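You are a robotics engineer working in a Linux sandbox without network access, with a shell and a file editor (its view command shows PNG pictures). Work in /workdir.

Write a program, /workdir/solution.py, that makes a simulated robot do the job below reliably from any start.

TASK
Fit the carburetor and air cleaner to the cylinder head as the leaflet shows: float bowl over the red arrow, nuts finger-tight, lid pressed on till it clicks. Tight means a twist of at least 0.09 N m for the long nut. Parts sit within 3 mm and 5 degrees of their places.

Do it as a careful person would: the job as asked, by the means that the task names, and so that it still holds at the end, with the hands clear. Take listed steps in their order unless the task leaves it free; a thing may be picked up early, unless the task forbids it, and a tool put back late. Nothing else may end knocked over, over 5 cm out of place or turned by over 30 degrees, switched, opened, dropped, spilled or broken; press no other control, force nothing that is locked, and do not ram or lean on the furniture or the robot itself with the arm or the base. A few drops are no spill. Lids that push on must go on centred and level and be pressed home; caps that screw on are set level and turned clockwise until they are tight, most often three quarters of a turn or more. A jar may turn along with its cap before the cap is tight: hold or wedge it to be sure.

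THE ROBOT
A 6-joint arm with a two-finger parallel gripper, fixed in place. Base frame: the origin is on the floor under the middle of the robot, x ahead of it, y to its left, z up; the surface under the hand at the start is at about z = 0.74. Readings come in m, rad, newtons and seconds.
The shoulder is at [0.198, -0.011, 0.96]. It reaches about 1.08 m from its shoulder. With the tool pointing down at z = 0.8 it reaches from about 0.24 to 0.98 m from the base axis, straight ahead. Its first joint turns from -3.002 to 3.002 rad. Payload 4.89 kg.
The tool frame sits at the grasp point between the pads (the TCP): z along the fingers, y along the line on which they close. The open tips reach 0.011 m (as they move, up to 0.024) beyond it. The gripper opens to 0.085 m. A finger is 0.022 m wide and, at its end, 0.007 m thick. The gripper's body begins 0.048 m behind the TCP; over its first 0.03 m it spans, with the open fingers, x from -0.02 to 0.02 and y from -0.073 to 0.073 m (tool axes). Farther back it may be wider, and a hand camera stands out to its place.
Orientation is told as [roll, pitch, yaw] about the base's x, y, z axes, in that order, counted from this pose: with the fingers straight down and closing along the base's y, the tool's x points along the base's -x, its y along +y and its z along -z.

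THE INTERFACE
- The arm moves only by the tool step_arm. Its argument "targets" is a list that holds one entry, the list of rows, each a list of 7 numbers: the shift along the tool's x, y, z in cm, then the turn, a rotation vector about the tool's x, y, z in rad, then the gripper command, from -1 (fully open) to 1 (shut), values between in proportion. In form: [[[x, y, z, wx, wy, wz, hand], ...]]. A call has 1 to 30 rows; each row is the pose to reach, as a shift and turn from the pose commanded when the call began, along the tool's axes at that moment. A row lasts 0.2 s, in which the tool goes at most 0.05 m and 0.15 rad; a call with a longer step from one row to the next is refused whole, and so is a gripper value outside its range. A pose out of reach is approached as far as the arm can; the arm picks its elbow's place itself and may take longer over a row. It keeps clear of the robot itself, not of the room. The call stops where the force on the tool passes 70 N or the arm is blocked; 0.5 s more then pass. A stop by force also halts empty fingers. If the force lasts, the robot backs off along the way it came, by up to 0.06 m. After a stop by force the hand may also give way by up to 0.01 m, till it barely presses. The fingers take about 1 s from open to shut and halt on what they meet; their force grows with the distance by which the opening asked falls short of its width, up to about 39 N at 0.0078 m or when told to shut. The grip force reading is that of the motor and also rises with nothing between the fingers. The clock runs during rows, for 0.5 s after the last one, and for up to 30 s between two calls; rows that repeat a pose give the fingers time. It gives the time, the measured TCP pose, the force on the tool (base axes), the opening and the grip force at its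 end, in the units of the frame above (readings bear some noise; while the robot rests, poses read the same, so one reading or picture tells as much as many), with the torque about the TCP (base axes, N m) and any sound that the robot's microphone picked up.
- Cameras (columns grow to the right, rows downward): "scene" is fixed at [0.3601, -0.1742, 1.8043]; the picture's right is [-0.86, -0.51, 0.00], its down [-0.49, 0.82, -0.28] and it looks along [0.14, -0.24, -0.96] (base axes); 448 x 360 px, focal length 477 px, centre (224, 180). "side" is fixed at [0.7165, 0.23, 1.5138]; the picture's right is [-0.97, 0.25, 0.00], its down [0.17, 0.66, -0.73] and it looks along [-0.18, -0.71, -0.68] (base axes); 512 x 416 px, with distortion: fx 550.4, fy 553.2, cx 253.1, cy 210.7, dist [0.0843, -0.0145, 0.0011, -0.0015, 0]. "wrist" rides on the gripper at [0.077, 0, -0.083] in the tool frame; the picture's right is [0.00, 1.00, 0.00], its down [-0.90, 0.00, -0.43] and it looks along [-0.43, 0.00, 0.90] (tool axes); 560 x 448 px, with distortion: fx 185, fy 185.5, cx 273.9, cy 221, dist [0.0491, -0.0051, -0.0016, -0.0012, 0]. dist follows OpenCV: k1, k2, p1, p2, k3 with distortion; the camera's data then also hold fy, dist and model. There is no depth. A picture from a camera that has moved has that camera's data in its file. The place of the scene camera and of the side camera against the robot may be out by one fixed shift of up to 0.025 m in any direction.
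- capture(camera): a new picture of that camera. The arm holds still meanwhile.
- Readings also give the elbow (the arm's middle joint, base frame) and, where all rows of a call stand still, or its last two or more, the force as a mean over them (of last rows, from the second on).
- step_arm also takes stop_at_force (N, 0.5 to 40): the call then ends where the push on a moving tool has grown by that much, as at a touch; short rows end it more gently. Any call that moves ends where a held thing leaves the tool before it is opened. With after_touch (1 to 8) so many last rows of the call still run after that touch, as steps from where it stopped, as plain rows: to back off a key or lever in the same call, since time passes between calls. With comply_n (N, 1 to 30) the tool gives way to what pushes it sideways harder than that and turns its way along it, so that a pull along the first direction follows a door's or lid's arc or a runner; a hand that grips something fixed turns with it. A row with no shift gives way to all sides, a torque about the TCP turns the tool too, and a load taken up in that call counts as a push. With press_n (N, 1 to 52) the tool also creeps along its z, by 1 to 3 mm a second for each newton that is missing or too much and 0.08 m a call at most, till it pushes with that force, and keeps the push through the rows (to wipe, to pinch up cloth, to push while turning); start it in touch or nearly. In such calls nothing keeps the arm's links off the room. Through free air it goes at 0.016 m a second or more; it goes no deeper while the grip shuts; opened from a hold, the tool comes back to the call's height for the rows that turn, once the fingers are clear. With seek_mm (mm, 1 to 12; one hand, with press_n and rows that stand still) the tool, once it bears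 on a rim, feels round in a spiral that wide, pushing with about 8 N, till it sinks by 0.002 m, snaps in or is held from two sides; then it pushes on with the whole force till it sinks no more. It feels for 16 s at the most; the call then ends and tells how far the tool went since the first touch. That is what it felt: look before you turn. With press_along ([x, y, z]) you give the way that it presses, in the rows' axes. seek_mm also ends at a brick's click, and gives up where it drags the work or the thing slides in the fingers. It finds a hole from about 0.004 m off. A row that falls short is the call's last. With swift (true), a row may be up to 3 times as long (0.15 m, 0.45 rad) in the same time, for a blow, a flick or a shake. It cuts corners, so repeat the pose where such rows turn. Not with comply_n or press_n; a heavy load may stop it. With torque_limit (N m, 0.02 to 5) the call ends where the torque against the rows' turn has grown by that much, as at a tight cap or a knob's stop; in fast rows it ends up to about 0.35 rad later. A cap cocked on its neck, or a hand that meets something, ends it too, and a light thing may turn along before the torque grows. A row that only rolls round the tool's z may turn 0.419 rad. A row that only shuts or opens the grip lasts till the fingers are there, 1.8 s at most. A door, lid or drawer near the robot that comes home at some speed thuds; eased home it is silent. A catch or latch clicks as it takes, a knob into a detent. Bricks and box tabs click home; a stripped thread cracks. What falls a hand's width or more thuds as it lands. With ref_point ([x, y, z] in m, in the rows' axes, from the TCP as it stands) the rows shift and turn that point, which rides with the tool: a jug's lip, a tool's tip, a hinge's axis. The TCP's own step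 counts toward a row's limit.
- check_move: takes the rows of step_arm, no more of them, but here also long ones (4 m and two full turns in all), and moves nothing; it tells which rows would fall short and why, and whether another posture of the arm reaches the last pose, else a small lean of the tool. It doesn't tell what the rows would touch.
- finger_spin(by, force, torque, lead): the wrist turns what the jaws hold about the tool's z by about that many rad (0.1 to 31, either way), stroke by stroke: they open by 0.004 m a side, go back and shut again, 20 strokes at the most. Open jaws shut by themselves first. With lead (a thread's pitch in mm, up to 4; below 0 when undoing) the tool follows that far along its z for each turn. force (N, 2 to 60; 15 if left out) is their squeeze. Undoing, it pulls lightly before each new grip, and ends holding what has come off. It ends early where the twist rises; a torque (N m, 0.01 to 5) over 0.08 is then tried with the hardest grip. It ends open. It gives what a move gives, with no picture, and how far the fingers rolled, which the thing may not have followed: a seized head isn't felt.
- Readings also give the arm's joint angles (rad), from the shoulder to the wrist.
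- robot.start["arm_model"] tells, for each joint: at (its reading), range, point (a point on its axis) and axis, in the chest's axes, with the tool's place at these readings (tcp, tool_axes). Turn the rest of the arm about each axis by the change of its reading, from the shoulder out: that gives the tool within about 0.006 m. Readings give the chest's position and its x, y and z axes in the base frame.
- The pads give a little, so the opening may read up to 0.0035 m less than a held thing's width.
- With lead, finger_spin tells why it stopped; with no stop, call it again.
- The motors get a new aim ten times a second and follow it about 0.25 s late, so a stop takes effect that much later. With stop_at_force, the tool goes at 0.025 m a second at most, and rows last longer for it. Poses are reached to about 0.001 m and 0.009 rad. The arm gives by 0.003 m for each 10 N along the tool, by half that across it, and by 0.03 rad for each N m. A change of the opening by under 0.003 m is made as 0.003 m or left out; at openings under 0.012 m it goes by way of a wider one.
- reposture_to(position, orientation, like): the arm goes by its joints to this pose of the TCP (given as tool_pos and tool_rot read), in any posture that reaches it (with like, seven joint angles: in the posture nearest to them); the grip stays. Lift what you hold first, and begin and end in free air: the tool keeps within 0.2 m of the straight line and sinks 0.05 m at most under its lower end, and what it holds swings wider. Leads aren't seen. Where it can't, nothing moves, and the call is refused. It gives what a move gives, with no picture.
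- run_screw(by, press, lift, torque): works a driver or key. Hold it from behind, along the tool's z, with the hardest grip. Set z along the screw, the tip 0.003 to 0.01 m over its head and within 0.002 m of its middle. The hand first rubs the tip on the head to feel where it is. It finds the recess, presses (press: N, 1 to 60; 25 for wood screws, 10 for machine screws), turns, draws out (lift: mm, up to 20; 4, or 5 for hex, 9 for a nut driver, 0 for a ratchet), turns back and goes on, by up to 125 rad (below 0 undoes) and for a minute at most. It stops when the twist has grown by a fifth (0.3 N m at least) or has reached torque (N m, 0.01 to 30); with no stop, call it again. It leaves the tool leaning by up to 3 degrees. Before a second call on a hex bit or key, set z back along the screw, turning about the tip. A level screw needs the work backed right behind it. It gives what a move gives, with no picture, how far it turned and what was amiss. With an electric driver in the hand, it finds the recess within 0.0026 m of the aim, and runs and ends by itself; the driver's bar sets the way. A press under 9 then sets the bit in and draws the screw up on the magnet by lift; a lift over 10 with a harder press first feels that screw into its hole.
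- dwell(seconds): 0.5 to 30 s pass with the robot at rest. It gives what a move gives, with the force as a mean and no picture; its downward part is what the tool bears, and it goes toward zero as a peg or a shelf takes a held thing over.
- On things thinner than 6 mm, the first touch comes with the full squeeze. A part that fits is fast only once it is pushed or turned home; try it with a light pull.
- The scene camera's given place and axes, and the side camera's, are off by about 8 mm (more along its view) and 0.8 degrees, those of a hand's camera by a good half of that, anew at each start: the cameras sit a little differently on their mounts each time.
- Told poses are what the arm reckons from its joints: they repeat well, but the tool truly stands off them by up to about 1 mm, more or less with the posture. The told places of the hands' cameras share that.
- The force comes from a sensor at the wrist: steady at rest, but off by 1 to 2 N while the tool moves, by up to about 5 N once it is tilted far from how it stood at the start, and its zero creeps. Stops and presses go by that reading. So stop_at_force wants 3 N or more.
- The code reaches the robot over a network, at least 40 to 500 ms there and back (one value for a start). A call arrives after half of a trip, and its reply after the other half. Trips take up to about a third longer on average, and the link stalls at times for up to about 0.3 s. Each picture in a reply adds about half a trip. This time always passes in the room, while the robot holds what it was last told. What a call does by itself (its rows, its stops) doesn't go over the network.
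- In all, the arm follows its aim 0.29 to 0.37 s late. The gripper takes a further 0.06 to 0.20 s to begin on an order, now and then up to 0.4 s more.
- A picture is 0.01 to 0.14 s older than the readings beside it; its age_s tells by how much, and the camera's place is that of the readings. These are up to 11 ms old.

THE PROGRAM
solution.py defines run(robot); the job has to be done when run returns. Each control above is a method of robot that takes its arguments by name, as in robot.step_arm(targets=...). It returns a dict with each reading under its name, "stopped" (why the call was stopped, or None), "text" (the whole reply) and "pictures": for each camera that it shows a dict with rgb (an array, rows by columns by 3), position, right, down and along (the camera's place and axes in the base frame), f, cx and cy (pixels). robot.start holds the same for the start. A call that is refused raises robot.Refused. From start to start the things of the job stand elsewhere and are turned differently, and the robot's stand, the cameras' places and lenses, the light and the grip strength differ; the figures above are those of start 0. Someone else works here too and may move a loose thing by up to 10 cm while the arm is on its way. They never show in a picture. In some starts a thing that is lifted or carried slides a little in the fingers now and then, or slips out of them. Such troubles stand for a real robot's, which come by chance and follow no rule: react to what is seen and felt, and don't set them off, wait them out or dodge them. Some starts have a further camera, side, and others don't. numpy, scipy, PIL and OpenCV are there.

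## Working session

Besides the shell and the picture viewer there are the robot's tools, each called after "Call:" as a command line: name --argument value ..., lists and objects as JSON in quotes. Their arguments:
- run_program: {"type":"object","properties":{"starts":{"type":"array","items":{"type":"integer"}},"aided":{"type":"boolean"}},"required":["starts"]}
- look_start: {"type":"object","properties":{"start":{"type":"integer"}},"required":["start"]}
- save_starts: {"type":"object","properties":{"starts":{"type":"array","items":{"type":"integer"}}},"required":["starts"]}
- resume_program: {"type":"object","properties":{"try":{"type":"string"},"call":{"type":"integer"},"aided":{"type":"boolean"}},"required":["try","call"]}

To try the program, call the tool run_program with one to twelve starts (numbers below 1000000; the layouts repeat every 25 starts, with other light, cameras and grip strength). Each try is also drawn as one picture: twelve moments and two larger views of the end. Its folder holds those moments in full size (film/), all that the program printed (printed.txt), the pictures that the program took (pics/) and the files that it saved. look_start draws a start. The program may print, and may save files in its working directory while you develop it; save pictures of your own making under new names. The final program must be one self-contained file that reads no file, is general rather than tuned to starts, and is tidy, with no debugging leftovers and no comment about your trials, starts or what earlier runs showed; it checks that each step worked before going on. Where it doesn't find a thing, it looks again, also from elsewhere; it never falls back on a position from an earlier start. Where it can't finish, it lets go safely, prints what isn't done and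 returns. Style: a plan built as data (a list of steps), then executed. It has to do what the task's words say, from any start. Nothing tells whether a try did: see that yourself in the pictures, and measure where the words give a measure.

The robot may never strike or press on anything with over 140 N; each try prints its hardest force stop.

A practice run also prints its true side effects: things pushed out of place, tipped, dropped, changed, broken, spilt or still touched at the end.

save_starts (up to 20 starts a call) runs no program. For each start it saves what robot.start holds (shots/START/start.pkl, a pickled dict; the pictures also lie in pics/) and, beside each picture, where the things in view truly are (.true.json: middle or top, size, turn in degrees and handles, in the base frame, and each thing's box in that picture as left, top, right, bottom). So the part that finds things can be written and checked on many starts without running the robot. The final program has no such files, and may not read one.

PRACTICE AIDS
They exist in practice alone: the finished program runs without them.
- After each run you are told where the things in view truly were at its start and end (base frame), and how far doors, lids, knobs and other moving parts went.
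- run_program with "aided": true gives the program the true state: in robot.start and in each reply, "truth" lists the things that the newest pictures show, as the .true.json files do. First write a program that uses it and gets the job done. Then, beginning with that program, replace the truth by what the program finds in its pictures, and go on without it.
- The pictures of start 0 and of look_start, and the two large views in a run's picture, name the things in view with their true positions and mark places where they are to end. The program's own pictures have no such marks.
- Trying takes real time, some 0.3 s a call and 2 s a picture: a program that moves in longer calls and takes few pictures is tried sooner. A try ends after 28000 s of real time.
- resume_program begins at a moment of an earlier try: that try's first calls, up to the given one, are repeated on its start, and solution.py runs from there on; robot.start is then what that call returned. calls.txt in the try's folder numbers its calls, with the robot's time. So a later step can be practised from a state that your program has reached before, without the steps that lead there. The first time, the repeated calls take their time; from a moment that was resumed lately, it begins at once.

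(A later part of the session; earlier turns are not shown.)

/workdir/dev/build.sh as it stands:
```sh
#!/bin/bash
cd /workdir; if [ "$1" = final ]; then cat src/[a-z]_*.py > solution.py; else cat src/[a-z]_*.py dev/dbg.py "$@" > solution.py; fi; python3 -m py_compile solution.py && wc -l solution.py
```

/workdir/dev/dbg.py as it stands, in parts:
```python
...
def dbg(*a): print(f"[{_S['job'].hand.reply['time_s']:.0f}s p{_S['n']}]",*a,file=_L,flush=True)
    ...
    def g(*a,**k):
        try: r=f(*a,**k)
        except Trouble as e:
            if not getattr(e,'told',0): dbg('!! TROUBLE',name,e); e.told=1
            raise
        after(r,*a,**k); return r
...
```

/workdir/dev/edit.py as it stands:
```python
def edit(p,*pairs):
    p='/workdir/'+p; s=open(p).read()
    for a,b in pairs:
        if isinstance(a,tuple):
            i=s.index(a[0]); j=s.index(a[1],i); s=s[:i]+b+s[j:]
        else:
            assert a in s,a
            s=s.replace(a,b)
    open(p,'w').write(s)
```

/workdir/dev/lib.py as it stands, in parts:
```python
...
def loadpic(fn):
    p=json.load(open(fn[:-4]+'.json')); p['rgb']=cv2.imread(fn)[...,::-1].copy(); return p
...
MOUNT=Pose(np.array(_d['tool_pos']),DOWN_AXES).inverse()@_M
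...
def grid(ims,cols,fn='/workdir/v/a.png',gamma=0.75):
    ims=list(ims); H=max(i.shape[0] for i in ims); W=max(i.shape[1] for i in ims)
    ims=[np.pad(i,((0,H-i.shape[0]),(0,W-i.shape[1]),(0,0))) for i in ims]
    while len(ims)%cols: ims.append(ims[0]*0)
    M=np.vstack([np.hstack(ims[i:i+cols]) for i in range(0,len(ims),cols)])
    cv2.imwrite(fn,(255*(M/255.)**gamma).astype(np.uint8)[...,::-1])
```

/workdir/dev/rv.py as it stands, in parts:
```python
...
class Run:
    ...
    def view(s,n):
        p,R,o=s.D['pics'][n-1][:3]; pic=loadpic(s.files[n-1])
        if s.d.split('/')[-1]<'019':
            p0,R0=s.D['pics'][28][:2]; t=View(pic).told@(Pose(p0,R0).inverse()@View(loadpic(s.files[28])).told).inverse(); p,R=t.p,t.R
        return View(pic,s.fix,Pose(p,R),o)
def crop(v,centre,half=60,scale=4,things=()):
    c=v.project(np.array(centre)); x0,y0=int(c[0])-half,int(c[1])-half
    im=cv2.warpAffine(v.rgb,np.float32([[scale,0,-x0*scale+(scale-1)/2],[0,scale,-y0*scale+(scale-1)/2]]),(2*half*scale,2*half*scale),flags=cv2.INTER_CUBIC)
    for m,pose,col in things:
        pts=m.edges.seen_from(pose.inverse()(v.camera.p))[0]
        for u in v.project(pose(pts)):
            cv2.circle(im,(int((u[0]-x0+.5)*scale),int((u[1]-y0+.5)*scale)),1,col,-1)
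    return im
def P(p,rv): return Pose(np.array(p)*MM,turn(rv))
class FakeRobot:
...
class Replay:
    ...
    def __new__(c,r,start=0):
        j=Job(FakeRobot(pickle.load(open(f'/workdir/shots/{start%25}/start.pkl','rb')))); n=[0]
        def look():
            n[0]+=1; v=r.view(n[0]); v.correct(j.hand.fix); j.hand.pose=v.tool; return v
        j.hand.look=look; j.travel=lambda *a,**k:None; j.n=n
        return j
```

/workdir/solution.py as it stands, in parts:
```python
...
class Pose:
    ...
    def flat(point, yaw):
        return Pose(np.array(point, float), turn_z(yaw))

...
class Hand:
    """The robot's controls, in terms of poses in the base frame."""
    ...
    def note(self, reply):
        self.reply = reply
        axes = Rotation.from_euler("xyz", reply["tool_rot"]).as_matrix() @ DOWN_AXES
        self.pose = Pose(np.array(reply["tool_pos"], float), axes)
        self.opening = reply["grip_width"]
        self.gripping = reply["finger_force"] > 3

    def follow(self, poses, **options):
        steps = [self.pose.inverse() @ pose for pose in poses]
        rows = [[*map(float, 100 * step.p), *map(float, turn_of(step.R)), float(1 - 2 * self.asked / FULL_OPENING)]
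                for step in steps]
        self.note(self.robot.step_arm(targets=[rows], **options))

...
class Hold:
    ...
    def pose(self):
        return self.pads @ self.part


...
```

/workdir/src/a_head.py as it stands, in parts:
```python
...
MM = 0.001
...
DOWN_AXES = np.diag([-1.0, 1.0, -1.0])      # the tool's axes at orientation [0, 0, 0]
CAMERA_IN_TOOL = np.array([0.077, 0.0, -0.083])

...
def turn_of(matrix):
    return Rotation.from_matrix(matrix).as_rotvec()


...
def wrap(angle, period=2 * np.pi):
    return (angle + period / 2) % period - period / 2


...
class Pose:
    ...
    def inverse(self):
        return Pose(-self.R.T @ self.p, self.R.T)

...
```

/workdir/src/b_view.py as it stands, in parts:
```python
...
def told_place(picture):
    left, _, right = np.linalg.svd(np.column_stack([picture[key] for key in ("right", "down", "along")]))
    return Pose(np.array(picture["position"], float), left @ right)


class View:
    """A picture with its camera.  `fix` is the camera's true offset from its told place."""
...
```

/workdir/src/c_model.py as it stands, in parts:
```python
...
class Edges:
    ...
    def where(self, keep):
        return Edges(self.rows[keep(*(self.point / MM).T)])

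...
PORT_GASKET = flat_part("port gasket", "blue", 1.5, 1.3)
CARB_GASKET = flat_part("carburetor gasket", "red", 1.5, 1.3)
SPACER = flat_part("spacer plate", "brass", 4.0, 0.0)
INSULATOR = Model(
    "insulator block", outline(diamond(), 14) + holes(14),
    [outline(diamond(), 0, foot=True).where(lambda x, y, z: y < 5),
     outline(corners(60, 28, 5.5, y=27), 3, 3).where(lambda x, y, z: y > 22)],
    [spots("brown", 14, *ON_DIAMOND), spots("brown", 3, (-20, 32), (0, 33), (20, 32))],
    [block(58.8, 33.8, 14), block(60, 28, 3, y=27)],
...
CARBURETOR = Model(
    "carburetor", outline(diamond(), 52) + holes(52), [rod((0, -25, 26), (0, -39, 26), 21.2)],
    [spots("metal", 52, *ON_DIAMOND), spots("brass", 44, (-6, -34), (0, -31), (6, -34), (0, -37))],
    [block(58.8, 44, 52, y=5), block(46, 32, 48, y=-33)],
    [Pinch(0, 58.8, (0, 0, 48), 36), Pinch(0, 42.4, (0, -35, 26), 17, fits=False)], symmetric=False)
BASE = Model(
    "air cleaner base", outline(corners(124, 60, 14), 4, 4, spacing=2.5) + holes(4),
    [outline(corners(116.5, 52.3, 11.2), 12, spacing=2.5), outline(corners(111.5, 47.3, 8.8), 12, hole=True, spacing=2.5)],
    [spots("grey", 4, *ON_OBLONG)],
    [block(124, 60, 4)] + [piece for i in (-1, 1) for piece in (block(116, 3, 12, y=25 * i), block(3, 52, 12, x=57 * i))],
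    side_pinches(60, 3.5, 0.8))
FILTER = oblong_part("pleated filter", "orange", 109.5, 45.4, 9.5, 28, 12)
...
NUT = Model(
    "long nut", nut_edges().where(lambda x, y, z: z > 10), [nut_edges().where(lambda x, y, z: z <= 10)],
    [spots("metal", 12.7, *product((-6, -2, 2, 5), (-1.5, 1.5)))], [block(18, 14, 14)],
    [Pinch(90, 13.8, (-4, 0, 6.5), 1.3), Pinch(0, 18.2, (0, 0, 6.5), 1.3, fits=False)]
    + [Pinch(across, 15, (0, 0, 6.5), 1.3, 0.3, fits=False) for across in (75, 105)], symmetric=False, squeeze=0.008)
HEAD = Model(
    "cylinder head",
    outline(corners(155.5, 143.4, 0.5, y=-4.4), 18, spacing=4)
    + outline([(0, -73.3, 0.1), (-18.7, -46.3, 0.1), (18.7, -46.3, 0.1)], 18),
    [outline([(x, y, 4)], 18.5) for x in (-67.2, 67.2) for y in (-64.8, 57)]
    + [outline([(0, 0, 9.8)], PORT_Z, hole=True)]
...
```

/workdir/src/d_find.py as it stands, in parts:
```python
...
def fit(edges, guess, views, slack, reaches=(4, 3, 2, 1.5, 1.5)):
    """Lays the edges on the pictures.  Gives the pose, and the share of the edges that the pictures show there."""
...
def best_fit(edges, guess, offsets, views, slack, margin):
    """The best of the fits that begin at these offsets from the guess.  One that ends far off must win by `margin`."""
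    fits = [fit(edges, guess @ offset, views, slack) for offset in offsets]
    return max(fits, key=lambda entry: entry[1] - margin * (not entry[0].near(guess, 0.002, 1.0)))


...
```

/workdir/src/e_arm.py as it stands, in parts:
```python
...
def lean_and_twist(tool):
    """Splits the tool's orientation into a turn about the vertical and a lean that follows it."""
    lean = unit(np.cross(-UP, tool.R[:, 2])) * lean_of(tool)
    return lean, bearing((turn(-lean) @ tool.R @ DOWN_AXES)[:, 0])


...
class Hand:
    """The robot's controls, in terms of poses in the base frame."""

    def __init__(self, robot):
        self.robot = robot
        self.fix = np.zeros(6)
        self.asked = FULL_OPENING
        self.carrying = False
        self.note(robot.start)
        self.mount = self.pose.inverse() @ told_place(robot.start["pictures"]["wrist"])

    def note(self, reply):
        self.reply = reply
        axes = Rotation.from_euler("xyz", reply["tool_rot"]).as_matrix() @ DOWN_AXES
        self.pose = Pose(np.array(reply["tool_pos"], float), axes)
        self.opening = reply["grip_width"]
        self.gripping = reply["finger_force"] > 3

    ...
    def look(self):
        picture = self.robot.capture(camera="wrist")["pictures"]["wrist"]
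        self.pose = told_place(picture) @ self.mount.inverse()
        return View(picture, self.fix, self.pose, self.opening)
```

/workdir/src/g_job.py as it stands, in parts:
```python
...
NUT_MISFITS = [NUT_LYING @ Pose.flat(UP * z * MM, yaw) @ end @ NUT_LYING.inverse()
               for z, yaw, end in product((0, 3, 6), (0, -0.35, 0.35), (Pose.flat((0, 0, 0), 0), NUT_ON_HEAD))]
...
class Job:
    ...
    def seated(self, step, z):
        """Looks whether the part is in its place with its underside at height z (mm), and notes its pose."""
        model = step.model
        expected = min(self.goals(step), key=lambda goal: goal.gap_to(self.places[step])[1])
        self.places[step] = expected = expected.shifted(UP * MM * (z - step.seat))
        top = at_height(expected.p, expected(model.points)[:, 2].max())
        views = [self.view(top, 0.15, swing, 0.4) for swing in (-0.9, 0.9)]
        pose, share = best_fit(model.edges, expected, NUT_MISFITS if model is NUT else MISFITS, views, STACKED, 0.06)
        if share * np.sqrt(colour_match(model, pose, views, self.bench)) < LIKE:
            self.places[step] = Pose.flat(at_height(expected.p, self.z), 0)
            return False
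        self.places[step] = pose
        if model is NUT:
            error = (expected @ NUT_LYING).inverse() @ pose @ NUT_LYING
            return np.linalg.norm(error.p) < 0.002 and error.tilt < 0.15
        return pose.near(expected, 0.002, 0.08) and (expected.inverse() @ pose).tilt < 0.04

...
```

View /workdir/v/a.png

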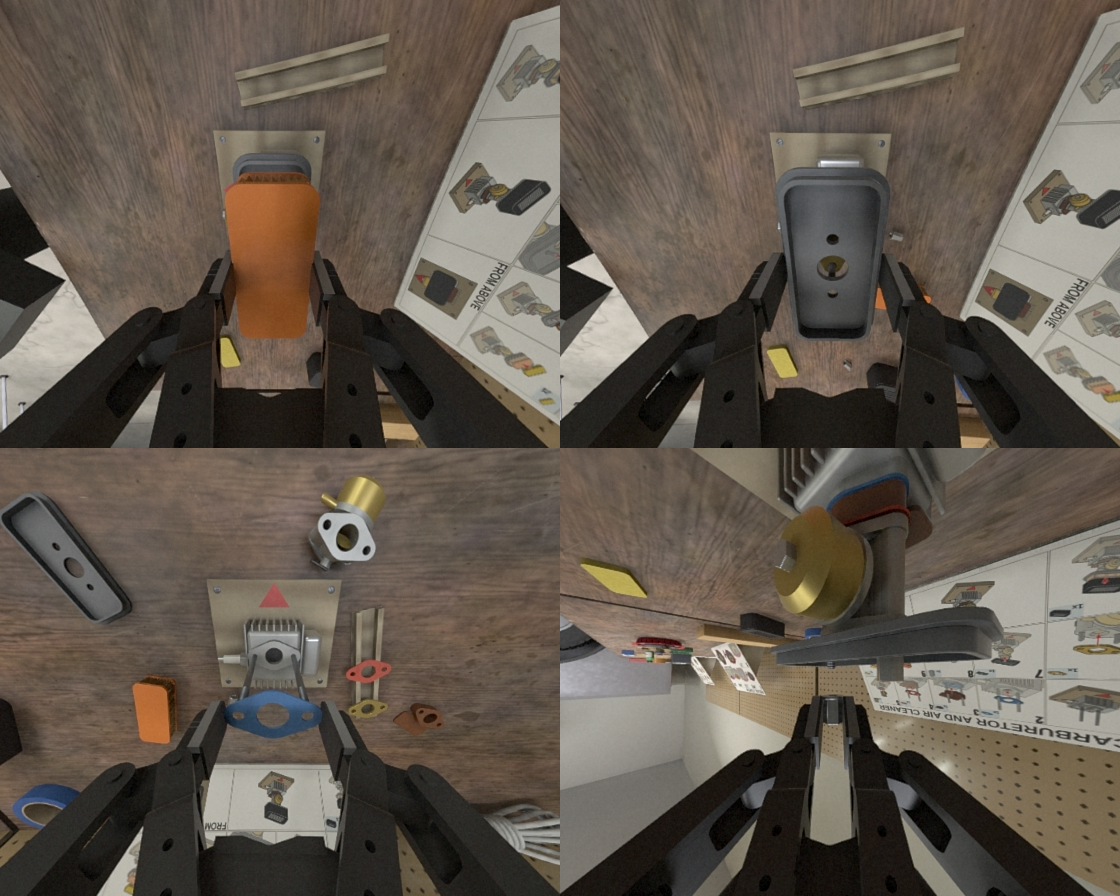

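```bash
cd /workdir; cat > /tmp/t1.py <<'E'
exec(open('/workdir/dev/rv.py').read())
r=Run(22)
M={m.name:m for m in (PORT_GASKET,INSULATOR,CARB_GASKET,CARBURETOR,SPACER,BASE,FILTER,NUT)}
for n,(name,p,R) in r.D['holds'].items():
    if n>96: break
    v=r.view(n); g=v.tool@Pose(p,R)
    out=[]
    for sl in (np.array([.002,.002,.0001,.001,.001,.03]),np.array([.002,.002,.002,.03,.03,.03])):
        q,s=fit(M[name].edges,g,[v],sl); e=g.inverse()@q
        out.append(f"{(e.p*1000).round(1)} {turn_of(e.R).round(3)} {s:.2f}")
    print(n,name[:8],(p*1000).round(1),*out)
ims=[]
for n in (58,59,60,61):
    v=r.view(n); name,p,R=r.D['holds'][n]; g=v.tool@Pose(p,R)
    im=crop(v,g.p,40,6,[(BASE,g,(0,255,0)),(HEAD,r.head,(255,0,0))]); ims.append(im)
grid(ims,4)
E
python3 /tmp/t1.py
```

```text
17 port gas [-0.1 -0.  14.9] [-0.4  0.4 -0. ] [ 0.    -0.    -0.001] 0.71 [-0.3  0.1 -0.5] [ 0.007 -0.002  0.001] 0.75
18 port gas [-0.1  0.  14.9] [-0.2  0.4 -0. ] [ 0. -0.  0.] 0.66 [-0.2 -0.  -0.6] [ 0.004 -0.004  0.005] 0.71
25 insulato [-0.5 -0.  23.4] [0.3 0.4 0. ] [ 0.    -0.    -0.003] 0.73 [ 0.3  0.6 -0.1] [ 0.012 -0.001 -0.003] 0.76
26 insulato [-0.6 -0.  23.5] [0.3 0.3 0. ] [ 0.    -0.    -0.001] 0.59 [ 0.4  1.4 -0.3] [ 0.044 -0.001  0.002] 0.69
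33 carburet [ 0.1  0.  13.9] [-0.2 -0.1 -0. ] [ 0.    -0.     0.003] 0.67 [-0.2 -0.2 -0.1] [0.004 0.001 0.001] 0.69
34 carburet [ 0.1  0.  13.9] [-0.2 -0.1 -0. ] [ 0.    -0.     0.007] 0.72 [-0.2 -0.2 -0.2] [ 0.006 -0.     0.006] 0.72
41 carburet [-0.4 -0.  55.2] [ 0.3 -0.  -0. ] [-0.    -0.     0.006] 0.89 [ 0.4 -0.3  0.1] [-0.004 -0.001  0.005] 0.89
42 carburet [-0.7 -0.  55.3] [ 0.3 -0.   0. ] [-0.    -0.     0.004] 0.91 [ 0.4 -0.4  0.1] [-0.005 -0.002  0.002] 0.91
49 spacer p [-1.3 -0.  16.6] [-0.3 -0.1  0. ] [-0.     0.     0.003] 0.74 [-0.3 -0.1 -0. ] [-0.003  0.005 -0.   ] 0.73
50 spacer p [-1.3 -0.  16.7] [-0.2 -0.1 -0. ] [0.    0.    0.004] 0.79 [-0.2 -0.   0. ] [0.008 0.002 0.002] 0.80
57 air clea [-2.2 -0.  20.3] [-0.  -0.3  0. ] [ 0.    -0.     0.002] 0.78 [ 0.  -0.3  0. ] [ 0.002 -0.004  0.002] 0.78
58 air clea [-2.2 -0.  20.2] [-0.  -0.3  0. ] [ 0.    -0.     0.002] 0.77 [ 0.1 -0.3 -0. ] [ 0.011 -0.005  0.002] 0.78
59 air clea [-2.2 -0.1 20.1] [-0.  -0.3  0. ] [ 0.    -0.     0.002] 0.77 [ 0.1 -0.3 -0.1] [ 0.01  -0.005  0.002] 0.77
60 air clea [-2.2 -0.1 20.2] [-0.  -0.3  0. ] [ 0.    -0.     0.002] 0.77 [ 0.1 -0.3 -0.1] [ 0.009 -0.004  0.002] 0.78
61 air clea [-2.2 -0.1 20.2] [-0.  -0.3  0. ] [ 0.    -0.     0.002] 0.78 [ 0.1 -0.3 -0.1] [ 0.009 -0.005  0.002] 0.79
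70 long nut [-4.  0. 29.] [-0.1  0.3 -0. ] [-0.    -0.    -0.004] 0.76 [-0.2  0.3 -0.8] [-0.001 -0.008 -0.004] 0.75
71 long nut [-3.9  0.  29. ] [-0.2  0.1 -0. ] [ 0.    -0.    -0.013] 0.74 [-0.3  0.1 -1.1] [-0.    -0.009 -0.005] 0.84
82 long nut [-5.6  0.  29.8] [-0.1  0.3 -0. ] [-0.   -0.    0.01] 0.78 [-0.1  0.3 -0.1] [-0.001 -0.002  0.01 ] 0.74
83 long nut [-5.7 -0.  29.6] [0.6 0.4 0. ] [-0.     0.     0.004] 0.83 [ 0.6  0.4 -0. ] [-0.001  0.001  0.005] 0.86
92 pleated  [-0.   0.  34.1] [ 0.2  0.3 -0. ] [0.    0.    0.001] 0.91 [-0.   0.3 -0.3] [0.002 0.004 0.002] 0.91
93 pleated  [-0.1 -0.  34.1] [ 0.2  0.4 -0. ] [0.    0.    0.003] 0.88 [ 0.   0.4 -0.2] [0.004 0.003 0.003] 0.88
94 pleated  [-0.  -0.  34.1] [ 0.2  0.3 -0. ] [0.    0.    0.002] 0.89 [ 0.   0.4 -0.2] [0.004 0.003 0.003] 0.89
95 pleated  [-0.1 -0.  34.1] [ 0.2  0.3 -0. ] [0.    0.    0.003] 0.89 [ 0.   0.4 -0.2] [0.003 0.003 0.003] 0.90
96 pleated  [ 0.1 -0.  34.1] [ 0.1  0.3 -0. ] [-0.     0.     0.005] 0.89 [ 0.1  0.3 -0.1] [-0.     0.     0.004] 0.89
```

View /workdir/v/a.png

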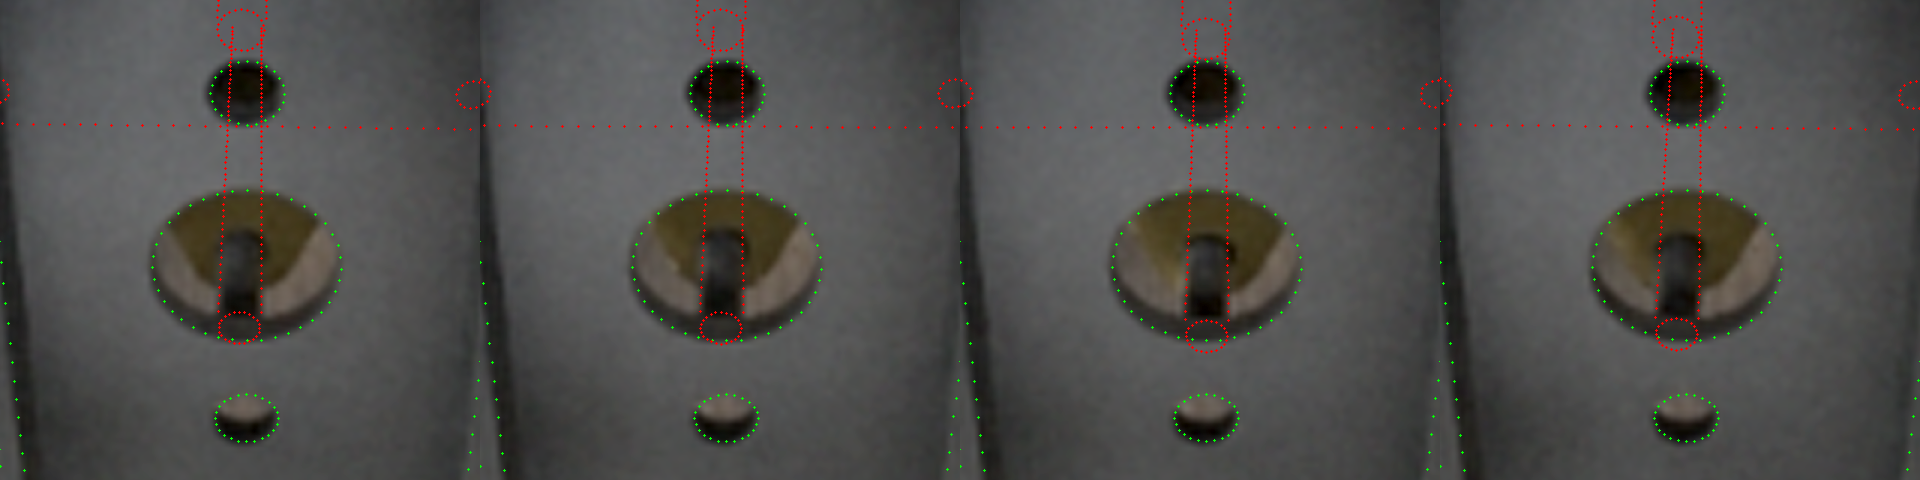

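```bash
cd /workdir; cat > /tmp/t1.py <<'E'
exec(open('/workdir/dev/rv.py').read())
r=Run(22)
FL=np.array([.002,.002,.0001,.001,.001,.03])
for n in (18,26,34,42,50,58,59,60,61,93,94,95,96):
    v=r.view(n); p,s=fit(HEAD.edges.where(lambda x,y,z:z<20),r.head,[v],FL); e=r.head.inverse()@p
    print(n,(e.p*1000).round(2),round(e.yaw,3),round(s,2),'tool yaw',round(wrap(lean_and_twist(v.tool)[1]-r.head.yaw),2),((r.head.inverse()@v.tool).p*1000).round(1))
g=r.head@P((-.3,.5,137),(0,0,0))
ims=[crop(r.view(n),g(MM*np.array([-55,0,8])),50,8,[(BASE,g,(0,255,0))]) for n in (93,96)]
grid(ims,2)
E
python3 /tmp/t1.py; grep "let go\|SEATED" runs/022_start0/dbg.txt | head -12 | cut -c1-100
```

```text
18 [-0.25  0.13  0.  ] -0.001 0.85 tool yaw 1.57 [  0.1   0.5 179.5]
26 [-0.14 -0.12  0.  ] -0.0 0.87 tool yaw 1.57 [ -1.2  -0.5 187.7]
34 [-0.19 -0.01  0.  ] -0.001 0.82 tool yaw 1.57 [ -0.7   0.  178. ]
42 [-0.02 -0.36  0.  ] 0.001 0.77 tool yaw 1.58 [ -1.1  -0.9 218.6]
50 [-0.12 -0.14  0.  ] -0.0 0.82 tool yaw 1.58 [ -0.4  -0.9 180.3]
58 [-0.11 -0.11 -0.  ] -0.002 0.48 tool yaw 0.01 [ -3.9   1.1 184.4]
59 [-0.35 -0.19 -0.  ] -0.004 0.46 tool yaw -0.0 [ -3.9   1.  184.4]
60 [-0.32 -0.17 -0.  ] -0.005 0.44 tool yaw -0.0 [ -4.5   0.3 183.4]
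61 [-0.42 -0.13 -0.  ] -0.005 0.44 tool yaw 0.0 [ -4.5   1.7 183.7]
93 [0.07 0.26 0.  ] 0.001 0.47 tool yaw -0.0 [ -0.6   2.  206.6]
94 [0.29 0.03 0.  ] 0.0 0.46 tool yaw 0.0 [ -1.9   1.6 205.5]
95 [-0.2   0.12 -0.  ] 0.001 0.48 tool yaw 0.0 [ -1.6   2.4 205.2]
96 [-0.13  0.27  0.  ] 0.002 0.49 tool yaw -0.01 [ -3.3   1.9 205.5]
[132s p18]   let go (0.2 0.3 106.8) rv(-0.001 0.004 -3.134)
[144s p20]   SEATED port gasket (0.5 -0.2 64.7) rv(0.015 0.027 3.125) 0.77 TRUE (576.0 -365.0 805.0)
[205s p26]   let go (-0.1 0.4 133.7) rv(-0.000 0.001 -0.000)
[216s p28]   SEATED insulator block (0.6 -0.0 65.1) rv(0.011 0.003 0.000) 0.71 TRUE (584.0 -373.0 81
[271s p34]   let go (-0.0 -0.1 107.7) rv(0.007 -0.010 3.139)
[283s p36]   SEATED carburetor gasket (-0.3 -0.6 79.8) rv(-0.013 -0.008 -3.125) 0.84 TRUE (577.0 -36
[346s p42]   let go (0.0 -0.1 81.2) rv(-0.002 -0.002 -0.003)
[360s p44]   SEATED carburetor (-0.4 -0.0 80.8) rv(-0.001 -0.001 0.003) 0.83 TRUE (566.0 -357.0 847.
[409s p50]   let go (0.0 0.5 136.7) rv(-0.007 -0.005 -3.136)
[420s p52]   SEATED spacer plate (-0.4 0.2 132.7) rv(-0.002 -0.002 -3.137) 0.76 TRUE (577.0 -364.0 8
[525s p61]   let go (1.0 -0.3 137.3) rv(-0.002 -0.001 -0.001)
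[537s p63]   SEATED air cleaner base (-0.3 0.6 136.8) rv(0.001 0.000 -0.000) 0.67 TRUE (577.0 -364.0
```

View /workdir/v/a.png

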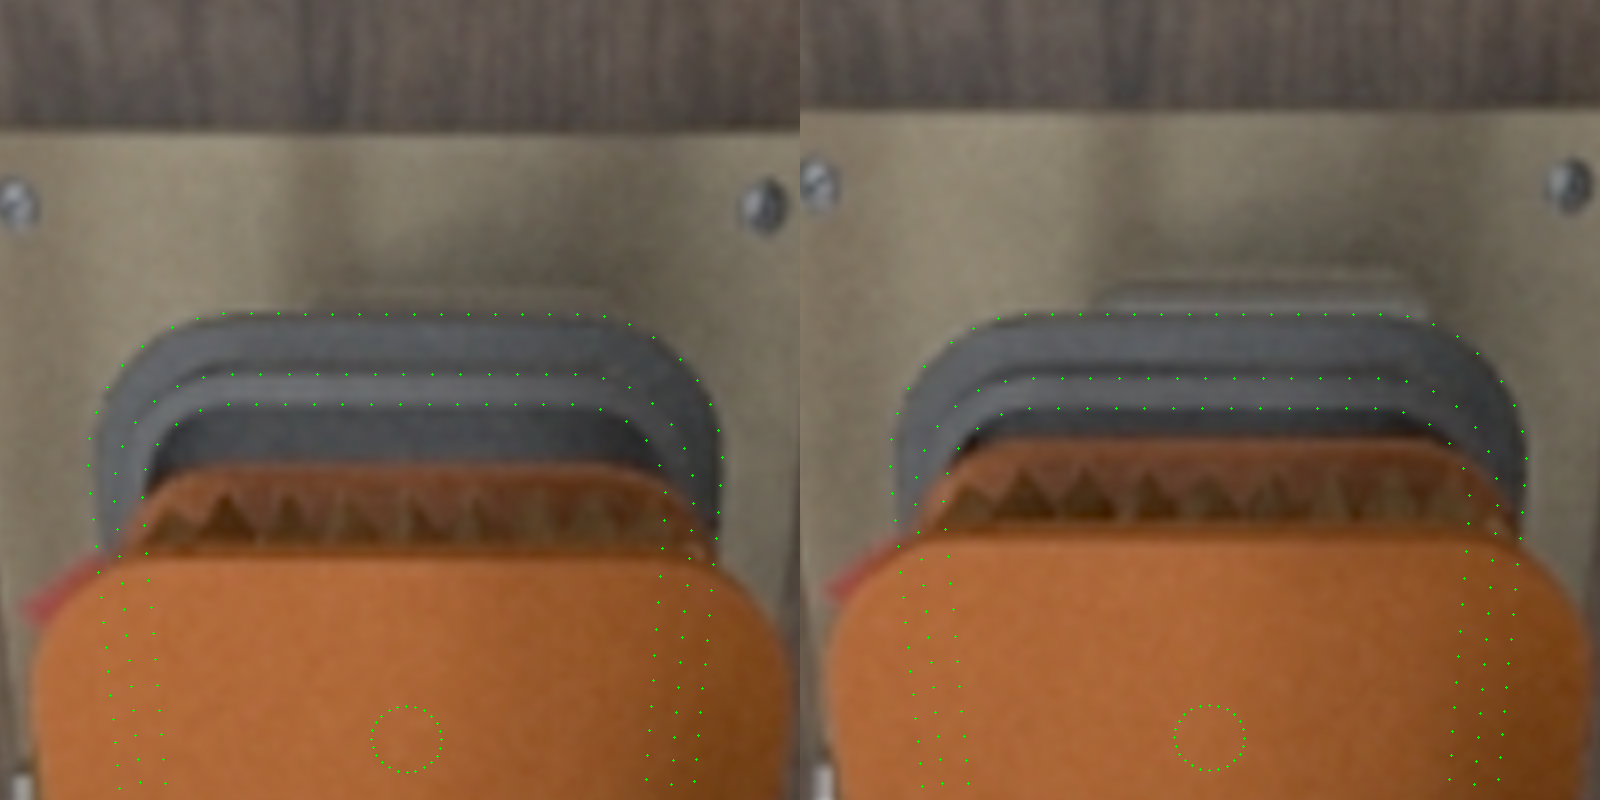

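```bash
cd /workdir; awk '$0 ~ / 4(5[5-9]|6[0-9]|7[0-9])\.[0-9]/' runs/022_start0/calls.txt | cut -c1-220 | head -20; head -3 runs/022_start0/calls.txt | cut -c1-200; cat runs/022_start0/pics/$(ls runs/022_start0/pics | grep json | tail -1) | head -c 600
```

```text
218 456.0 s step_arm
219 459.5 s step_arm
220 462.6 s step_arm
221 462.9 s capture
222 465.0 s step_arm
223 466.6 s step_arm
224 468.0 s step_arm
225 469.4 s step_arm
226 471.1 s step_arm
227 472.6 s step_arm
228 474.3 s step_arm
229 476.5 s step_arm
230 476.9 s capture
231 478.9 s step_arm
1 2.7 s step_arm
2 3.1 s capture
3 5.7 s step_arm
{"position": [0.4916, -0.3911, 1.0284], "right": [-0.2897, 0.9571, -0.0034], "down": [0.6331, 0.1944, 0.7493], "along": [0.7178, 0.215, -0.6622], "f": 185.0, "cx": 273.9, "cy": 221.0, "fy": 185.5, "dist": [0.0491, -0.0051, -0.0016, -0.0012, 0], "model": "radial", "age_s": 0.093}
```

```bash
cd /workdir; cat > /tmp/mk.py <<'E'
exec(open('/workdir/dev/rv.py').read())
r=Run(22); name,p,R=r.D['holds'][58]
s=f'''
def run(robot):
    np.set_printoptions(precision=3,suppress=True,linewidth=200,legacy='1.25')
    h=Hand.__new__(Hand); h.robot=robot; h.fix=np.array({r.fix.tolist()}); h.asked=0.056; h.carrying=True; h.note(robot.start)
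    h.mount=Pose(np.array({MOUNT.p.tolist()}),np.array({MOUNT.R.tolist()}))
    head=Pose(np.array({r.head.p.tolist()}),np.array({r.head.R.tolist()})); held=Pose(np.array({p.tolist()}),np.array({R.tolist()}))
    def show(tag):
        a=head.inverse()@h.pose@held; rep=h.reply; h.look(); b=head.inverse()@h.pose@held
        print(tag,(a.p*1000).round(1),turn_of(a.R),'|',(b.p*1000).round(1),turn_of(b.R),rep['contact_force'],rep['ft_torque'],bool(rep['stopped']))
    show('start')
    for z in (160,158,156,154,153,152,151,150,149,148):
        h.follow([head@Pose.flat(MM*np.array([0,0,z]),0)@held.inverse()]*3); show(z)
'''
open('/workdir/solution.py','w').write(src+s)
E
python3 /tmp/mk.py
```

```text
(no output)
```

Call:
resume_program --try "022_start0" --call 220

```text
start 0: the program ran to its end; ended at 485 s after 21 calls; force stops 0; side effects: ca base is still touched; picture: runs/023_start0/film.png
truly, at the start (base frame, m): port gasket middle [0.648, -0.263, 0.755], turned -125.0 degrees; insulator block middle [0.844, -0.29, 0.747], turned -170.0 degrees; carburetor gasket middle [0.702, -0.299, 0.755], turned -125.0 degrees; carburetor middle [0.54, -0.23, 0.766], turned -161.0 degrees; spacer plate middle [0.755, -0.336, 0.756], turned -125.0 degrees; air cleaner base middle [0.354, -0.468, 0.746], turned -21.0 degrees; pleated filter middle [0.525, -0.573, 0.754], turned -55.0 degrees; foam pad middle [0.211, -0.57, 0.744], turned 56.0 degrees; long nut middle [0.599, -0.481, 0.747], turned -63.0 degrees; long nut middle [0.311, -0.68, 0.747], turned 88.0 degrees; air cleaner lid middle [0.358, -0.793, 0.761], turned 115.0 degrees
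truly, at the end (base frame, m): port gasket middle [0.576, -0.365, 0.805], turned -136.0 degrees; insulator block middle [0.585, -0.373, 0.812], turned -134.0 degrees; carburetor gasket middle [0.577, -0.364, 0.82], turned -134.0 degrees; carburetor middle [0.566, -0.357, 0.847], turned -135.0 degrees; spacer plate middle [0.577, -0.364, 0.875], turned -135.0 degrees; air cleaner base middle [0.577, -0.364, 0.893], turned 45.0 degrees; pleated filter middle [0.525, -0.573, 0.754], turned -55.0 degrees; foam pad middle [0.211, -0.57, 0.744], turned 56.0 degrees; long nut middle [0.599, -0.481, 0.747], turned -63.0 degrees; long nut middle [0.311, -0.68, 0.747], turned 88.0 degrees; air cleaner lid middle [0.358, -0.793, 0.761], turned 115.0 degrees; gasket stand middle [0.702, -0.299, 0.747], turned -125.0 degrees; carburetor leaflet middle [0.794, -0.634, 0.873], turned -135.0 degrees
start [ -0.4  -0.  164.1] [-0.     0.003  0.006] | [ -1.7   1.  164. ] [-0.001  0.004  0.006] [-0.3, 0.0, -1.1] [0.0, -0.01, 0.01] False
160 [  0.8  -0.6 160.7] [-0.     0.003 -0.003] | [ -0.3   0.7 160.9] [-0.001  0.004 -0.003] [-0.3, 0.3, -0.7] [-0.04, -0.01, 0.01] False
158 [  1.1  -1.6 157.5] [-0.002 -0.006  0.006] | [ -0.5  -0.1 157.6] [-0.003 -0.004  0.006] [0.1, -0.2, -1.4] [0.03, 0.03, 0.03] False
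156 [  1.9  -1.5 156. ] [ 0.009  0.001 -0.003] | [  0.3  -0.3 156.1] [ 0.008  0.002 -0.003] [0.2, -0.4, -1.3] [0.05, 0.05, 0.03] False
154 [  1.9  -1.4 153.9] [-0.002 -0.006 -0.003] | [  0.6  -0.2 153.8] [-0.003 -0.005 -0.003] [-0.1, 0.2, -1.1] [-0.04, 0.0, 0.02] False
153 [  1.   -1.3 152.6] [-0.     0.003 -0.003] | [ -0.6  -0.1 152.9] [-0.001  0.004 -0.003] [-0.3, 0.6, -1.2] [-0.09, -0.03, 0.04] False
152 [  1.   -1.2 152.5] [-0.     0.003  0.006] | [ -0.7  -0.1 152.6] [-0.001  0.004  0.006] [-0.7, 0.3, -1.3] [-0.06, -0.08, 0.03] False
151 [  2.4  -0.7 150.4] [ 0.005 -0.007 -0.003] | [  0.7   0.8 150.5] [ 0.005 -0.006 -0.003] [-0.1, 0.3, -1.2] [0.01, 0.01, 0.01] False
150 [  1.9  -1.5 150.3] [-0.002 -0.004 -0.003] | [  0.5  -0.5 150.3] [-0.003 -0.004 -0.003] [0.1, 0.2, -1.1] [-0.05, 0.03, 0.0] False
149 [  1.   -1.3 149.2] [-0.     0.005  0.006] | [ -0.4  -0.2 149.4] [-0.001  0.004  0.006] [-0.3, 0.2, -1.4] [-0.03, -0.03, 0.01] False
148 [  1.1  -0.5 146.9] [-0.     0.005 -0.003] | [ -0.3   0.9 147.3] [-0.001  0.004 -0.003] [0.0, -0.2, -1.4] [0.03, 0.01, 0.01] False
```

```bash
cd /workdir; cat > /tmp/t1.py <<'E'
exec(open('/workdir/dev/rv.py').read())
print(MOUNT.p*1000,MOUNT.R)
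for s in (0,1,16):
    d=pickle.load(open(f'/workdir/shots/{s}/start.pkl','rb')); w=d['pictures']['wrist']; print(d['tool_pos'],d['tool_rot'],w['position'],w['right'],w['down'],w['along'],list(d.keys()))
r=Run(18)
for n in list(range(1,95,3)):
    p,R,o=r.D['pics'][n-1][:3]; t=Pose(p,R); c=told_place(loadpic(r.files[n-1]))
    m=t.inverse()@c; d=c@MOUNT.inverse()
    print(n,(m.p*1000).round(1),turn_of(MOUNT.R.T@m.R).round(4),'base',((d.p-p)*1000).round(1),(p*1000).round(0),round(lean_and_twist(t)[1],2))
E
python3 /tmp/t1.py
```

```text
[ 75.9  -0.3 -82.9] [[ 0.001  -0.9026 -0.4306]
 [ 1.      0.0006  0.0011]
 [-0.0007 -0.4306  0.9026]]
[0.1507, -0.5662, 1.0626] [0.0, 0.0, 0.0] [ 0.0748 -0.5665  1.1455] [-0.0009  1.      0.0007] [0.9026 0.0006 0.4306] [ 0.4306  0.0011 -0.9026] ['stopped', 'text', 'time_s', 'tool_pos', 'tool_rot', 'contact_force', 'ft_torque', 'grip_width', 'finger_force', 'joint angles', 'elbow', 'chest position', 'chest axes', 'pictures', 'arm_model']
[0.297, 0.3444, 1.1033] [0.0, 0.0, 0.0] [0.221  0.3444 1.1862] [ 0.      1.     -0.0002] [0.9032 0.0001 0.4293] [ 0.4293 -0.0001 -0.9032] ['stopped', 'text', 'time_s', 'tool_pos', 'tool_rot', 'contact_force', 'ft_torque', 'grip_width', 'finger_force', 'joint angles', 'elbow', 'chest position', 'chest axes', 'pictures', 'arm_model']
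[0.5499, 0.2842, 1.0745] [0.0, -0.004, 0.0] [0.4738 0.284  1.1572] [ 0.0016  1.     -0.0002] [ 0.9016 -0.0013  0.4324] [ 0.4324 -0.0008 -0.9016] ['stopped', 'text', 'time_s', 'tool_pos', 'tool_rot', 'contact_force', 'ft_torque', 'grip_width', 'finger_force', 'joint angles', 'elbow', 'chest position', 'chest axes', 'pictures', 'arm_model']
1 [ 75.3  -0.3 -83.1] [ 0.0008 -0.0019  0.0016] base [0.6 0.1 0.1] [ 704.    6. 1040.] 0.54
4 [ 76.6  -1.8 -82.6] [0.0001 0.0013 0.0042] base [ 0.1 -1.6 -0.3] [ 425.  469. 1041.] 0.54
7 [ 76.1  -0.8 -83.2] [ 0.0015 -0.0005  0.0015] base [ 0.1 -0.7  0.3] [515. 312. 970.] 0.54
10 [ 75.7   0.3 -83. ] [-0.0013  0.0002  0.0005] base [0.6 0.2 0.2] [600. 370. 944.] -0.74
13 [ 76.3  -0.6 -83.2] [ 0.0013 -0.003   0.0024] base [ 0.2 -0.9  0.2] [635. 586. 802.] 0.8
16 [ 75.8  -0.3 -83.5] [ 0.0007 -0.0009  0.0015] base [ 0.1 -0.1  0.5] [606. 557. 812.] 0.13
19 [ 76.7  -0.8 -82.9] [ 0.001  -0.0016  0.0041] base [ 0.8 -0.8 -0.4] [567. 412. 878.] 1.57
22 [ 77.1  -1.1 -83. ] [ 0.0009 -0.0019  0.0018] base [ 0.4 -1.6  0. ] [465. 525. 763.] 1.15
25 [ 76.2   0.1 -82.8] [-0.0002 -0.0023  0.0001] base [-0.1  0.2 -0.2] [579. 397. 893.] -0.24
28 [ 76.5  -0.5 -83.2] [ 0.0011 -0.0023  0.0019] base [-0.6 -0.6  0.2] [670. 566. 813.] 0.14
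31 [ 75.6   0.1 -83.2] [ 0.001  -0.0027  0.0018] base [0.2 0.1 0.2] [566. 400. 919.] 0.02
34 [ 76.7  -1.1 -82.8] [ 0.0016 -0.0006  0.0025] base [ 0.3 -1.3 -0.2] [514. 738. 803.] 1.02
37 [ 77.8  -0.7 -83.3] [ 0.0003 -0.0021  0.0015] base [ 1.7 -1.1  0.4] [491. 704. 840.] 2.21
40 [ 77.1  -0.6 -82.9] [ 0.0007 -0.0034  0.003 ] base [ 0.8 -1.1 -0.5] [567. 412. 946.] 1.57
43 [ 75.9  -0.4 -82.8] [ 0.0001 -0.0009  0.0011] base [ 0.  -0.2 -0.1] [735. 575. 771.] 0.13
46 [ 76.1  -0.4 -82.7] [-0.0013 -0.0044 -0.0007] base [-0.1 -0.5 -0.2] [579. 397. 950.] -0.23
49 [ 77.4  -0.7 -83.1] [ 0.     -0.0018  0.0028] base [ 1.5 -0.7  0.2] [522. 250. 805.] 2.28
52 [ 77.5  -0.6 -82.6] [ 0.0003 -0.0016  0.0026] base [ 0.6 -1.6 -0.3] [568. 399. 930.] 1.58
55 [ 76.6  -1.1 -82.5] [-0.0028 -0.001   0.002 ] base [ 0.  -1.1 -0.1] [707. 295. 802.] 0.43
58 [ 76.4  -1.  -83.2] [ 0.0005 -0.0015  0.0027] base [ 0.4 -0.9  0.5] [678. 284. 813.] 0.76
61 [ 77.   -0.8 -82.3] [ 0.0001 -0.0025  0.0001] base [ 0.5 -0.7 -1.2] [544. 408. 923.] 0.55
64 [ 76.3  -0.6 -82.4] [-0.0001 -0.0025  0.0007] base [ 0.4 -0.4 -0.6] [547. 412. 926.] 0.52
67 [ 75.9  -0.2 -82.5] [-0.0005 -0.0018  0.0008] base [ 0.1 -0.2 -0.3] [586. 422. 979.] -0.21
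70 [ 76.3   0.7 -83.6] [-0.0016 -0.0015  0.0027] base [0.7 0.3 0.8] [556. 107. 813.] -0.86
73 [ 76.7  -0.5 -82.7] [ 0.0022 -0.0011  0.0009] base [ 0.1 -0.4 -1. ] [548. 366. 934.] 0.51
76 [ 75.9  -0.3 -82.6] [ 0.0003 -0.0031  0.0014] base [ 0.  -0.4 -0.3] [586. 378. 978.] -0.26
79 [ 76.5   0.7 -82.7] [-0.0003 -0.0019  0.0021] base [ 0.4  0.8 -0.2] [748. 323. 820.] -1.05
82 [ 77.4  -0.7 -83.1] [ 0.0004 -0.0011  0.0013] base [ 0.6 -1.5  0.2] [568. 399. 952.] 1.6
85 [ 75.9  -0.3 -83. ] [-0.0012 -0.0025  0.0021] base [ 0.1 -0.3  0.2] [619. -87. 802.] -0.15
88 [ 77.6   1.  -83. ] [-0.0008 -0.0021  0.0022] base [1.9 0.4 0.1] [580. -81. 809.] -2.32
91 [ 77.   -0.7 -83.1] [ 0.0029 -0.0017  0.0015] base [ 0.6 -1.2 -0.6] [567. 412. 991.] 1.56
94 [ 77.9   0.5 -83.1] [ 0.0003 -0.0012  0.0028] base [ 2.1 -0.4  0.1] [730.  28. 779.] -3.08
```

```bash
cd /workdir; cat > /tmp/t1.py <<'E'
exec(open('/workdir/dev/rv.py').read())
for s in range(25):
    d=pickle.load(open(f'/workdir/shots/{s}/start.pkl','rb')); h=Hand(FakeRobot(d)); am=d['arm_model']
    print(s,(h.mount.p*1000).round(1),turn_of(MOUNT.R.T@h.mount.R).round(4),d['pictures']['wrist']['f'],(np.array(am['tcp'])+d['chest position']-d['tool_pos'])*1000 if 'tcp' in am else list(am))
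r=Run(18); A=[];b=[];Rs=[]
for n in range(1,len(r.files)):
    p,R,o=r.D['pics'][n-1][:3]; c=told_place(loadpic(r.files[n-1]))
    A.append(np.hstack([R,np.eye(3)])); b.append(c.p-p)
A=np.vstack(A); b=np.concatenate(b); x=np.linalg.lstsq(A,b,rcond=None)[0]; print(x*1000,np.std(A@x-b)*1000)
E
python3 /tmp/t1.py
```

```text
0 [ 75.9  -0.3 -82.9] [0. 0. 0.] 185.0 [0.2 0.1 0. ]
1 [ 76.    0.  -82.9] [ 0.0014 -0.0012  0.0005] 185.0 [-0.3  0.1 -0.2]
2 [ 76.9   0.7 -83. ] [ 0.0001 -0.0014  0.0008] 185.0 [0.  0.  0.1]
3 [ 76.5   0.8 -82.9] [-0.0004 -0.0001  0.0007] 185.0 [ 0.1 -0.1 -0.2]
4 [ 77.2   0.2 -83.3] [ 0.0017 -0.0015  0.0003] 185.0 [-0.2  0.   0.1]
5 [ 76.8   0.9 -83. ] [ 0.0009 -0.0016 -0.0001] 185.0 [-0.1  0.1  0. ]
6 [ 77.2  -0.9 -83.3] [ 0.0009  0.0002 -0.001 ] 185.0 [-0.2  0.   0.3]
7 [ 76.6  -0.7 -82.8] [ 0.0015 -0.0023  0.0009] 185.0 [ 0.   0.1 -0.1]
8 [ 77.    0.6 -83. ] [-0.0002 -0.002   0.0008] 185.0 [0.2 0.1 0.1]
9 [ 76.3   0.5 -82.7] [-0.0006 -0.001  -0.0008] 185.0 [-0.1 -0.3 -0.2]
10 [ 77.   -0.8 -82.8] [-0.0002 -0.0026  0.0018] 185.0 [ 0.1  0.1 -0.2]
11 [ 77.5   0.8 -83.1] [ 0.0024 -0.0001 -0.0006] 185.0 [-0.1  0.1  0.1]
12 [ 76.8  -0.3 -83.1] [-0.0003 -0.0025  0.0012] 185.0 [ 0.1  0.2 -0.1]
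13 [ 77.8   0.7 -83. ] [ 0.0008 -0.0034  0.0001] 185.0 [-0.1  0.   0.3]
14 [ 77.5  -0.4 -82.9] [-0.0004 -0.0001 -0.0004] 185.0 [ 0.1  0.2 -0.1]
15 [ 76.6  -0.9 -83.1] [ 0.0004 -0.0008  0.001 ] 185.0 [0.3 0.2 0. ]
16 [ 75.8  -0.2 -83. ] [ 0.0019 -0.0019  0.0019] 185.0 [ 0.  -0.1  0.1]
17 [ 77.5   0.9 -83.2] [ 0.0018  0.0004 -0.0014] 185.0 [ 0.1 -0.2  0.4]
18 [ 76.2  -0.1 -82.9] [ 0.0006 -0.0003 -0.0002] 185.0 [-0.4  0.2 -0.4]
19 [ 77.6   0.  -83.2] [ 0.0005 -0.0005  0.001 ] 185.0 [ 0.1  0.  -0.2]
20 [ 76.3   0.2 -83. ] [ 0.0005 -0.0001  0.0014] 185.0 [-0.1  0.3  0.1]
21 [ 77.6   0.9 -82.8] [ 0.0002 -0.0025  0.001 ] 185.0 [ 0.1  0.1 -0.1]
22 [ 77.5  -0.7 -83.1] [-0.001  -0.001  -0.0003] 185.0 [-0.2 -0.1  0. ]
23 [ 76.4   0.5 -82.9] [-0.0018 -0.0012  0.0007] 185.0 [-0.1  0.   0.1]
24 [ 76.    0.4 -82.8] [-0.001  -0.0011  0.0003] 185.0 [0.1 0.  0.1]
[ 76.8285  -0.0048 -82.9588   0.9059  -0.3372   0.0188] 0.23785071030299929
```

```bash
cd /workdir; cat > /tmp/e.py <<'E'
exec(open('/workdir/dev/edit.py').read())
edit('src/e_arm.py',
('''    """The robot's controls, in terms of poses in the base frame."""
''','''    """The robot's controls, in terms of poses in the base frame as the hand camera's data tell it."""
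'''),
('''        self.note(robot.start)
        self.mount = self.pose.inverse() @ told_place(robot.start["pictures"]["wrist"])
''','''        self.offsets = [np.zeros(3)]        # from the tool's readings to the camera's data
        self.note(robot.start)
        self.mount = Pose(CAMERA_IN_TOOL, self.pose.R.T @ told_place(robot.start["pictures"]["wrist"]).R)
'''),
('''Pose(np.array(reply["tool_pos"], float), axes)''','''Pose(reply["tool_pos"] + np.median(self.offsets[-9:], 0), axes)'''),
('''        return View(picture, self.fix''','''        self.offsets.append(self.pose.p - self.reply["tool_pos"])
        return View(picture, self.fix'''))
edit('src/g_job.py',
('''        pose, share = best_fit(model.edges, expected, NUT_MISFITS''','''        edges = model.top if model is FILTER else model.edges       # the lip of the base hides the filter's foot
        pose, share = best_fit(edges, expected, NUT_MISFITS'''))
E
python3 /tmp/e.py; sed -i 's/CAMERA_IN_TOOL = np.array(\[0.077, 0.0, -0.083\])/CAMERA_IN_TOOL = np.array([0.0768, 0.0, -0.083])/' src/a_head.py; dev/build.sh
cat > dev/log.sh <<'E'
#!/bin/bash
# short digest of a run: dev/log.sh 024_start0
for d in "$@"; do echo "== $d"; grep -v "there (\|reply:   [0-9]\|   grip\|^.*spot .* [13] (" /workdir/runs/$d/dbg.txt | awk '
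/   hold/ { if (match($0,/hold \(([-0-9.]+) ([-0-9.]+)\) ([-0-9.]+) share ([0-9.]+)/,m)) { if (m[1]*m[1]+m[2]*m[2]<0.5 && m[3]*m[3]<0.0004 && m[4]>0.55) next } }
/  SEATED|let go|choose \(True, 0\.[0-9]*, [0-9.]*, .lean., 0\.[0-5]|rose to the torque/ { next }
{ print }' | cut -c1-165; done
E
chmod +x dev/log.sh; awk --version | head -1; dev/log.sh 022_start0 | head -20
```

```text
1455 solution.py
GNU Awk 5.4.1, API 4.1, PMA Avon 8-g1
== 022_start0
[81s p12] SURVEY [ 1.064 -2.57   5.195 -1.165 -5.826 -5.328] 0.7404 (577.6 -364.3 739.7) rv(-0.000 -0.001 -2.355) 0.77 11 missing []
[199s p26]     reply: stopped in row 10: touch as was asked; the c   (-0.2 0.3 133.7) [-0.6, -0.9, 0.1] 0.0589
[201s p26]     reply: stopped in row 5: touch as was asked; the co   (-0.2 0.3 133.7) [-0.5, -0.9, 0.6] 0.0589
[202s p26]     reply: stopped in row 5: touch as was asked; the co   (-0.1 0.4 133.7) [-0.3, -1.0, 0.7] 0.0589
[474s p58]     reply: stopped in row 2: touch as was asked; the co   (0.1 -0.2 151.6) [-0.6, -0.1, -0.6] 0.06
[488s p59]     reply: stopped in row 3: touch as was asked; the co   (-0.5 0.3 152.3) [-0.5, -0.4, -0.6] 0.06
[504s p60]     reply: stopped in row 3: touch as was asked; the co   (-0.6 0.0 152.1) [-0.1, -0.3, -0.1] 0.06
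[557s p66]    flipped 0.54 flange to -92
[616s p71]     reply: stopped in row 3: touch as was asked; the co   (-20.9 -0.4 147.9) [2.4, -0.2, 0.5] 0.014
[848s p78]    flipped 0.62 flange to 117
[892s p83]     reply: stopped in row 3: touch as was asked; the co   (22.1 -0.7 148.6) [2.1, 0.8, 0.6] 0.0136
[1145s p93]     reply: stopped in row 3: touch as was asked; the co   (-0.8 0.8 149.1) [-0.5, -0.3, -0.3] 0.0449
[1160s p94]     reply: stopped in row 2: touch as was asked; the co   (-0.4 0.5 149.1) [-1.0, 0.1, -0.5] 0.0449
[1176s p95]     reply: stopped in row 3: touch as was asked; the co   (-1.2 0.0 148.3) [-0.6, 0.0, -0.9] 0.0444
[1206s p98]   NOT SEATED pleated filter (-0.5 1.8 141.1) rv(-0.005 0.092 -3.138) 0.77 TRUE (577.0 -365.0 895.0) yaw -135 tilt 0
[1206s p98] !! TROUBLE carry_out it is not in its place
[1250s p103]     reply: stopped in row 2: touch as was asked; the co   (0.0 0.6 147.4) [-0.3, -0.6, -0.6] 0.0453
[1268s p104]     reply: stopped in row 3: touch as was asked; the co   (0.1 0.9 147.7) [-0.7, -1.0, 0.0] 0.0453
[1271s p105]    hold (-0.6 0.1) 0.025 share 0.72 0.72 n=87 TRUE (1.9 -1.0 14.5) tilt 3
```

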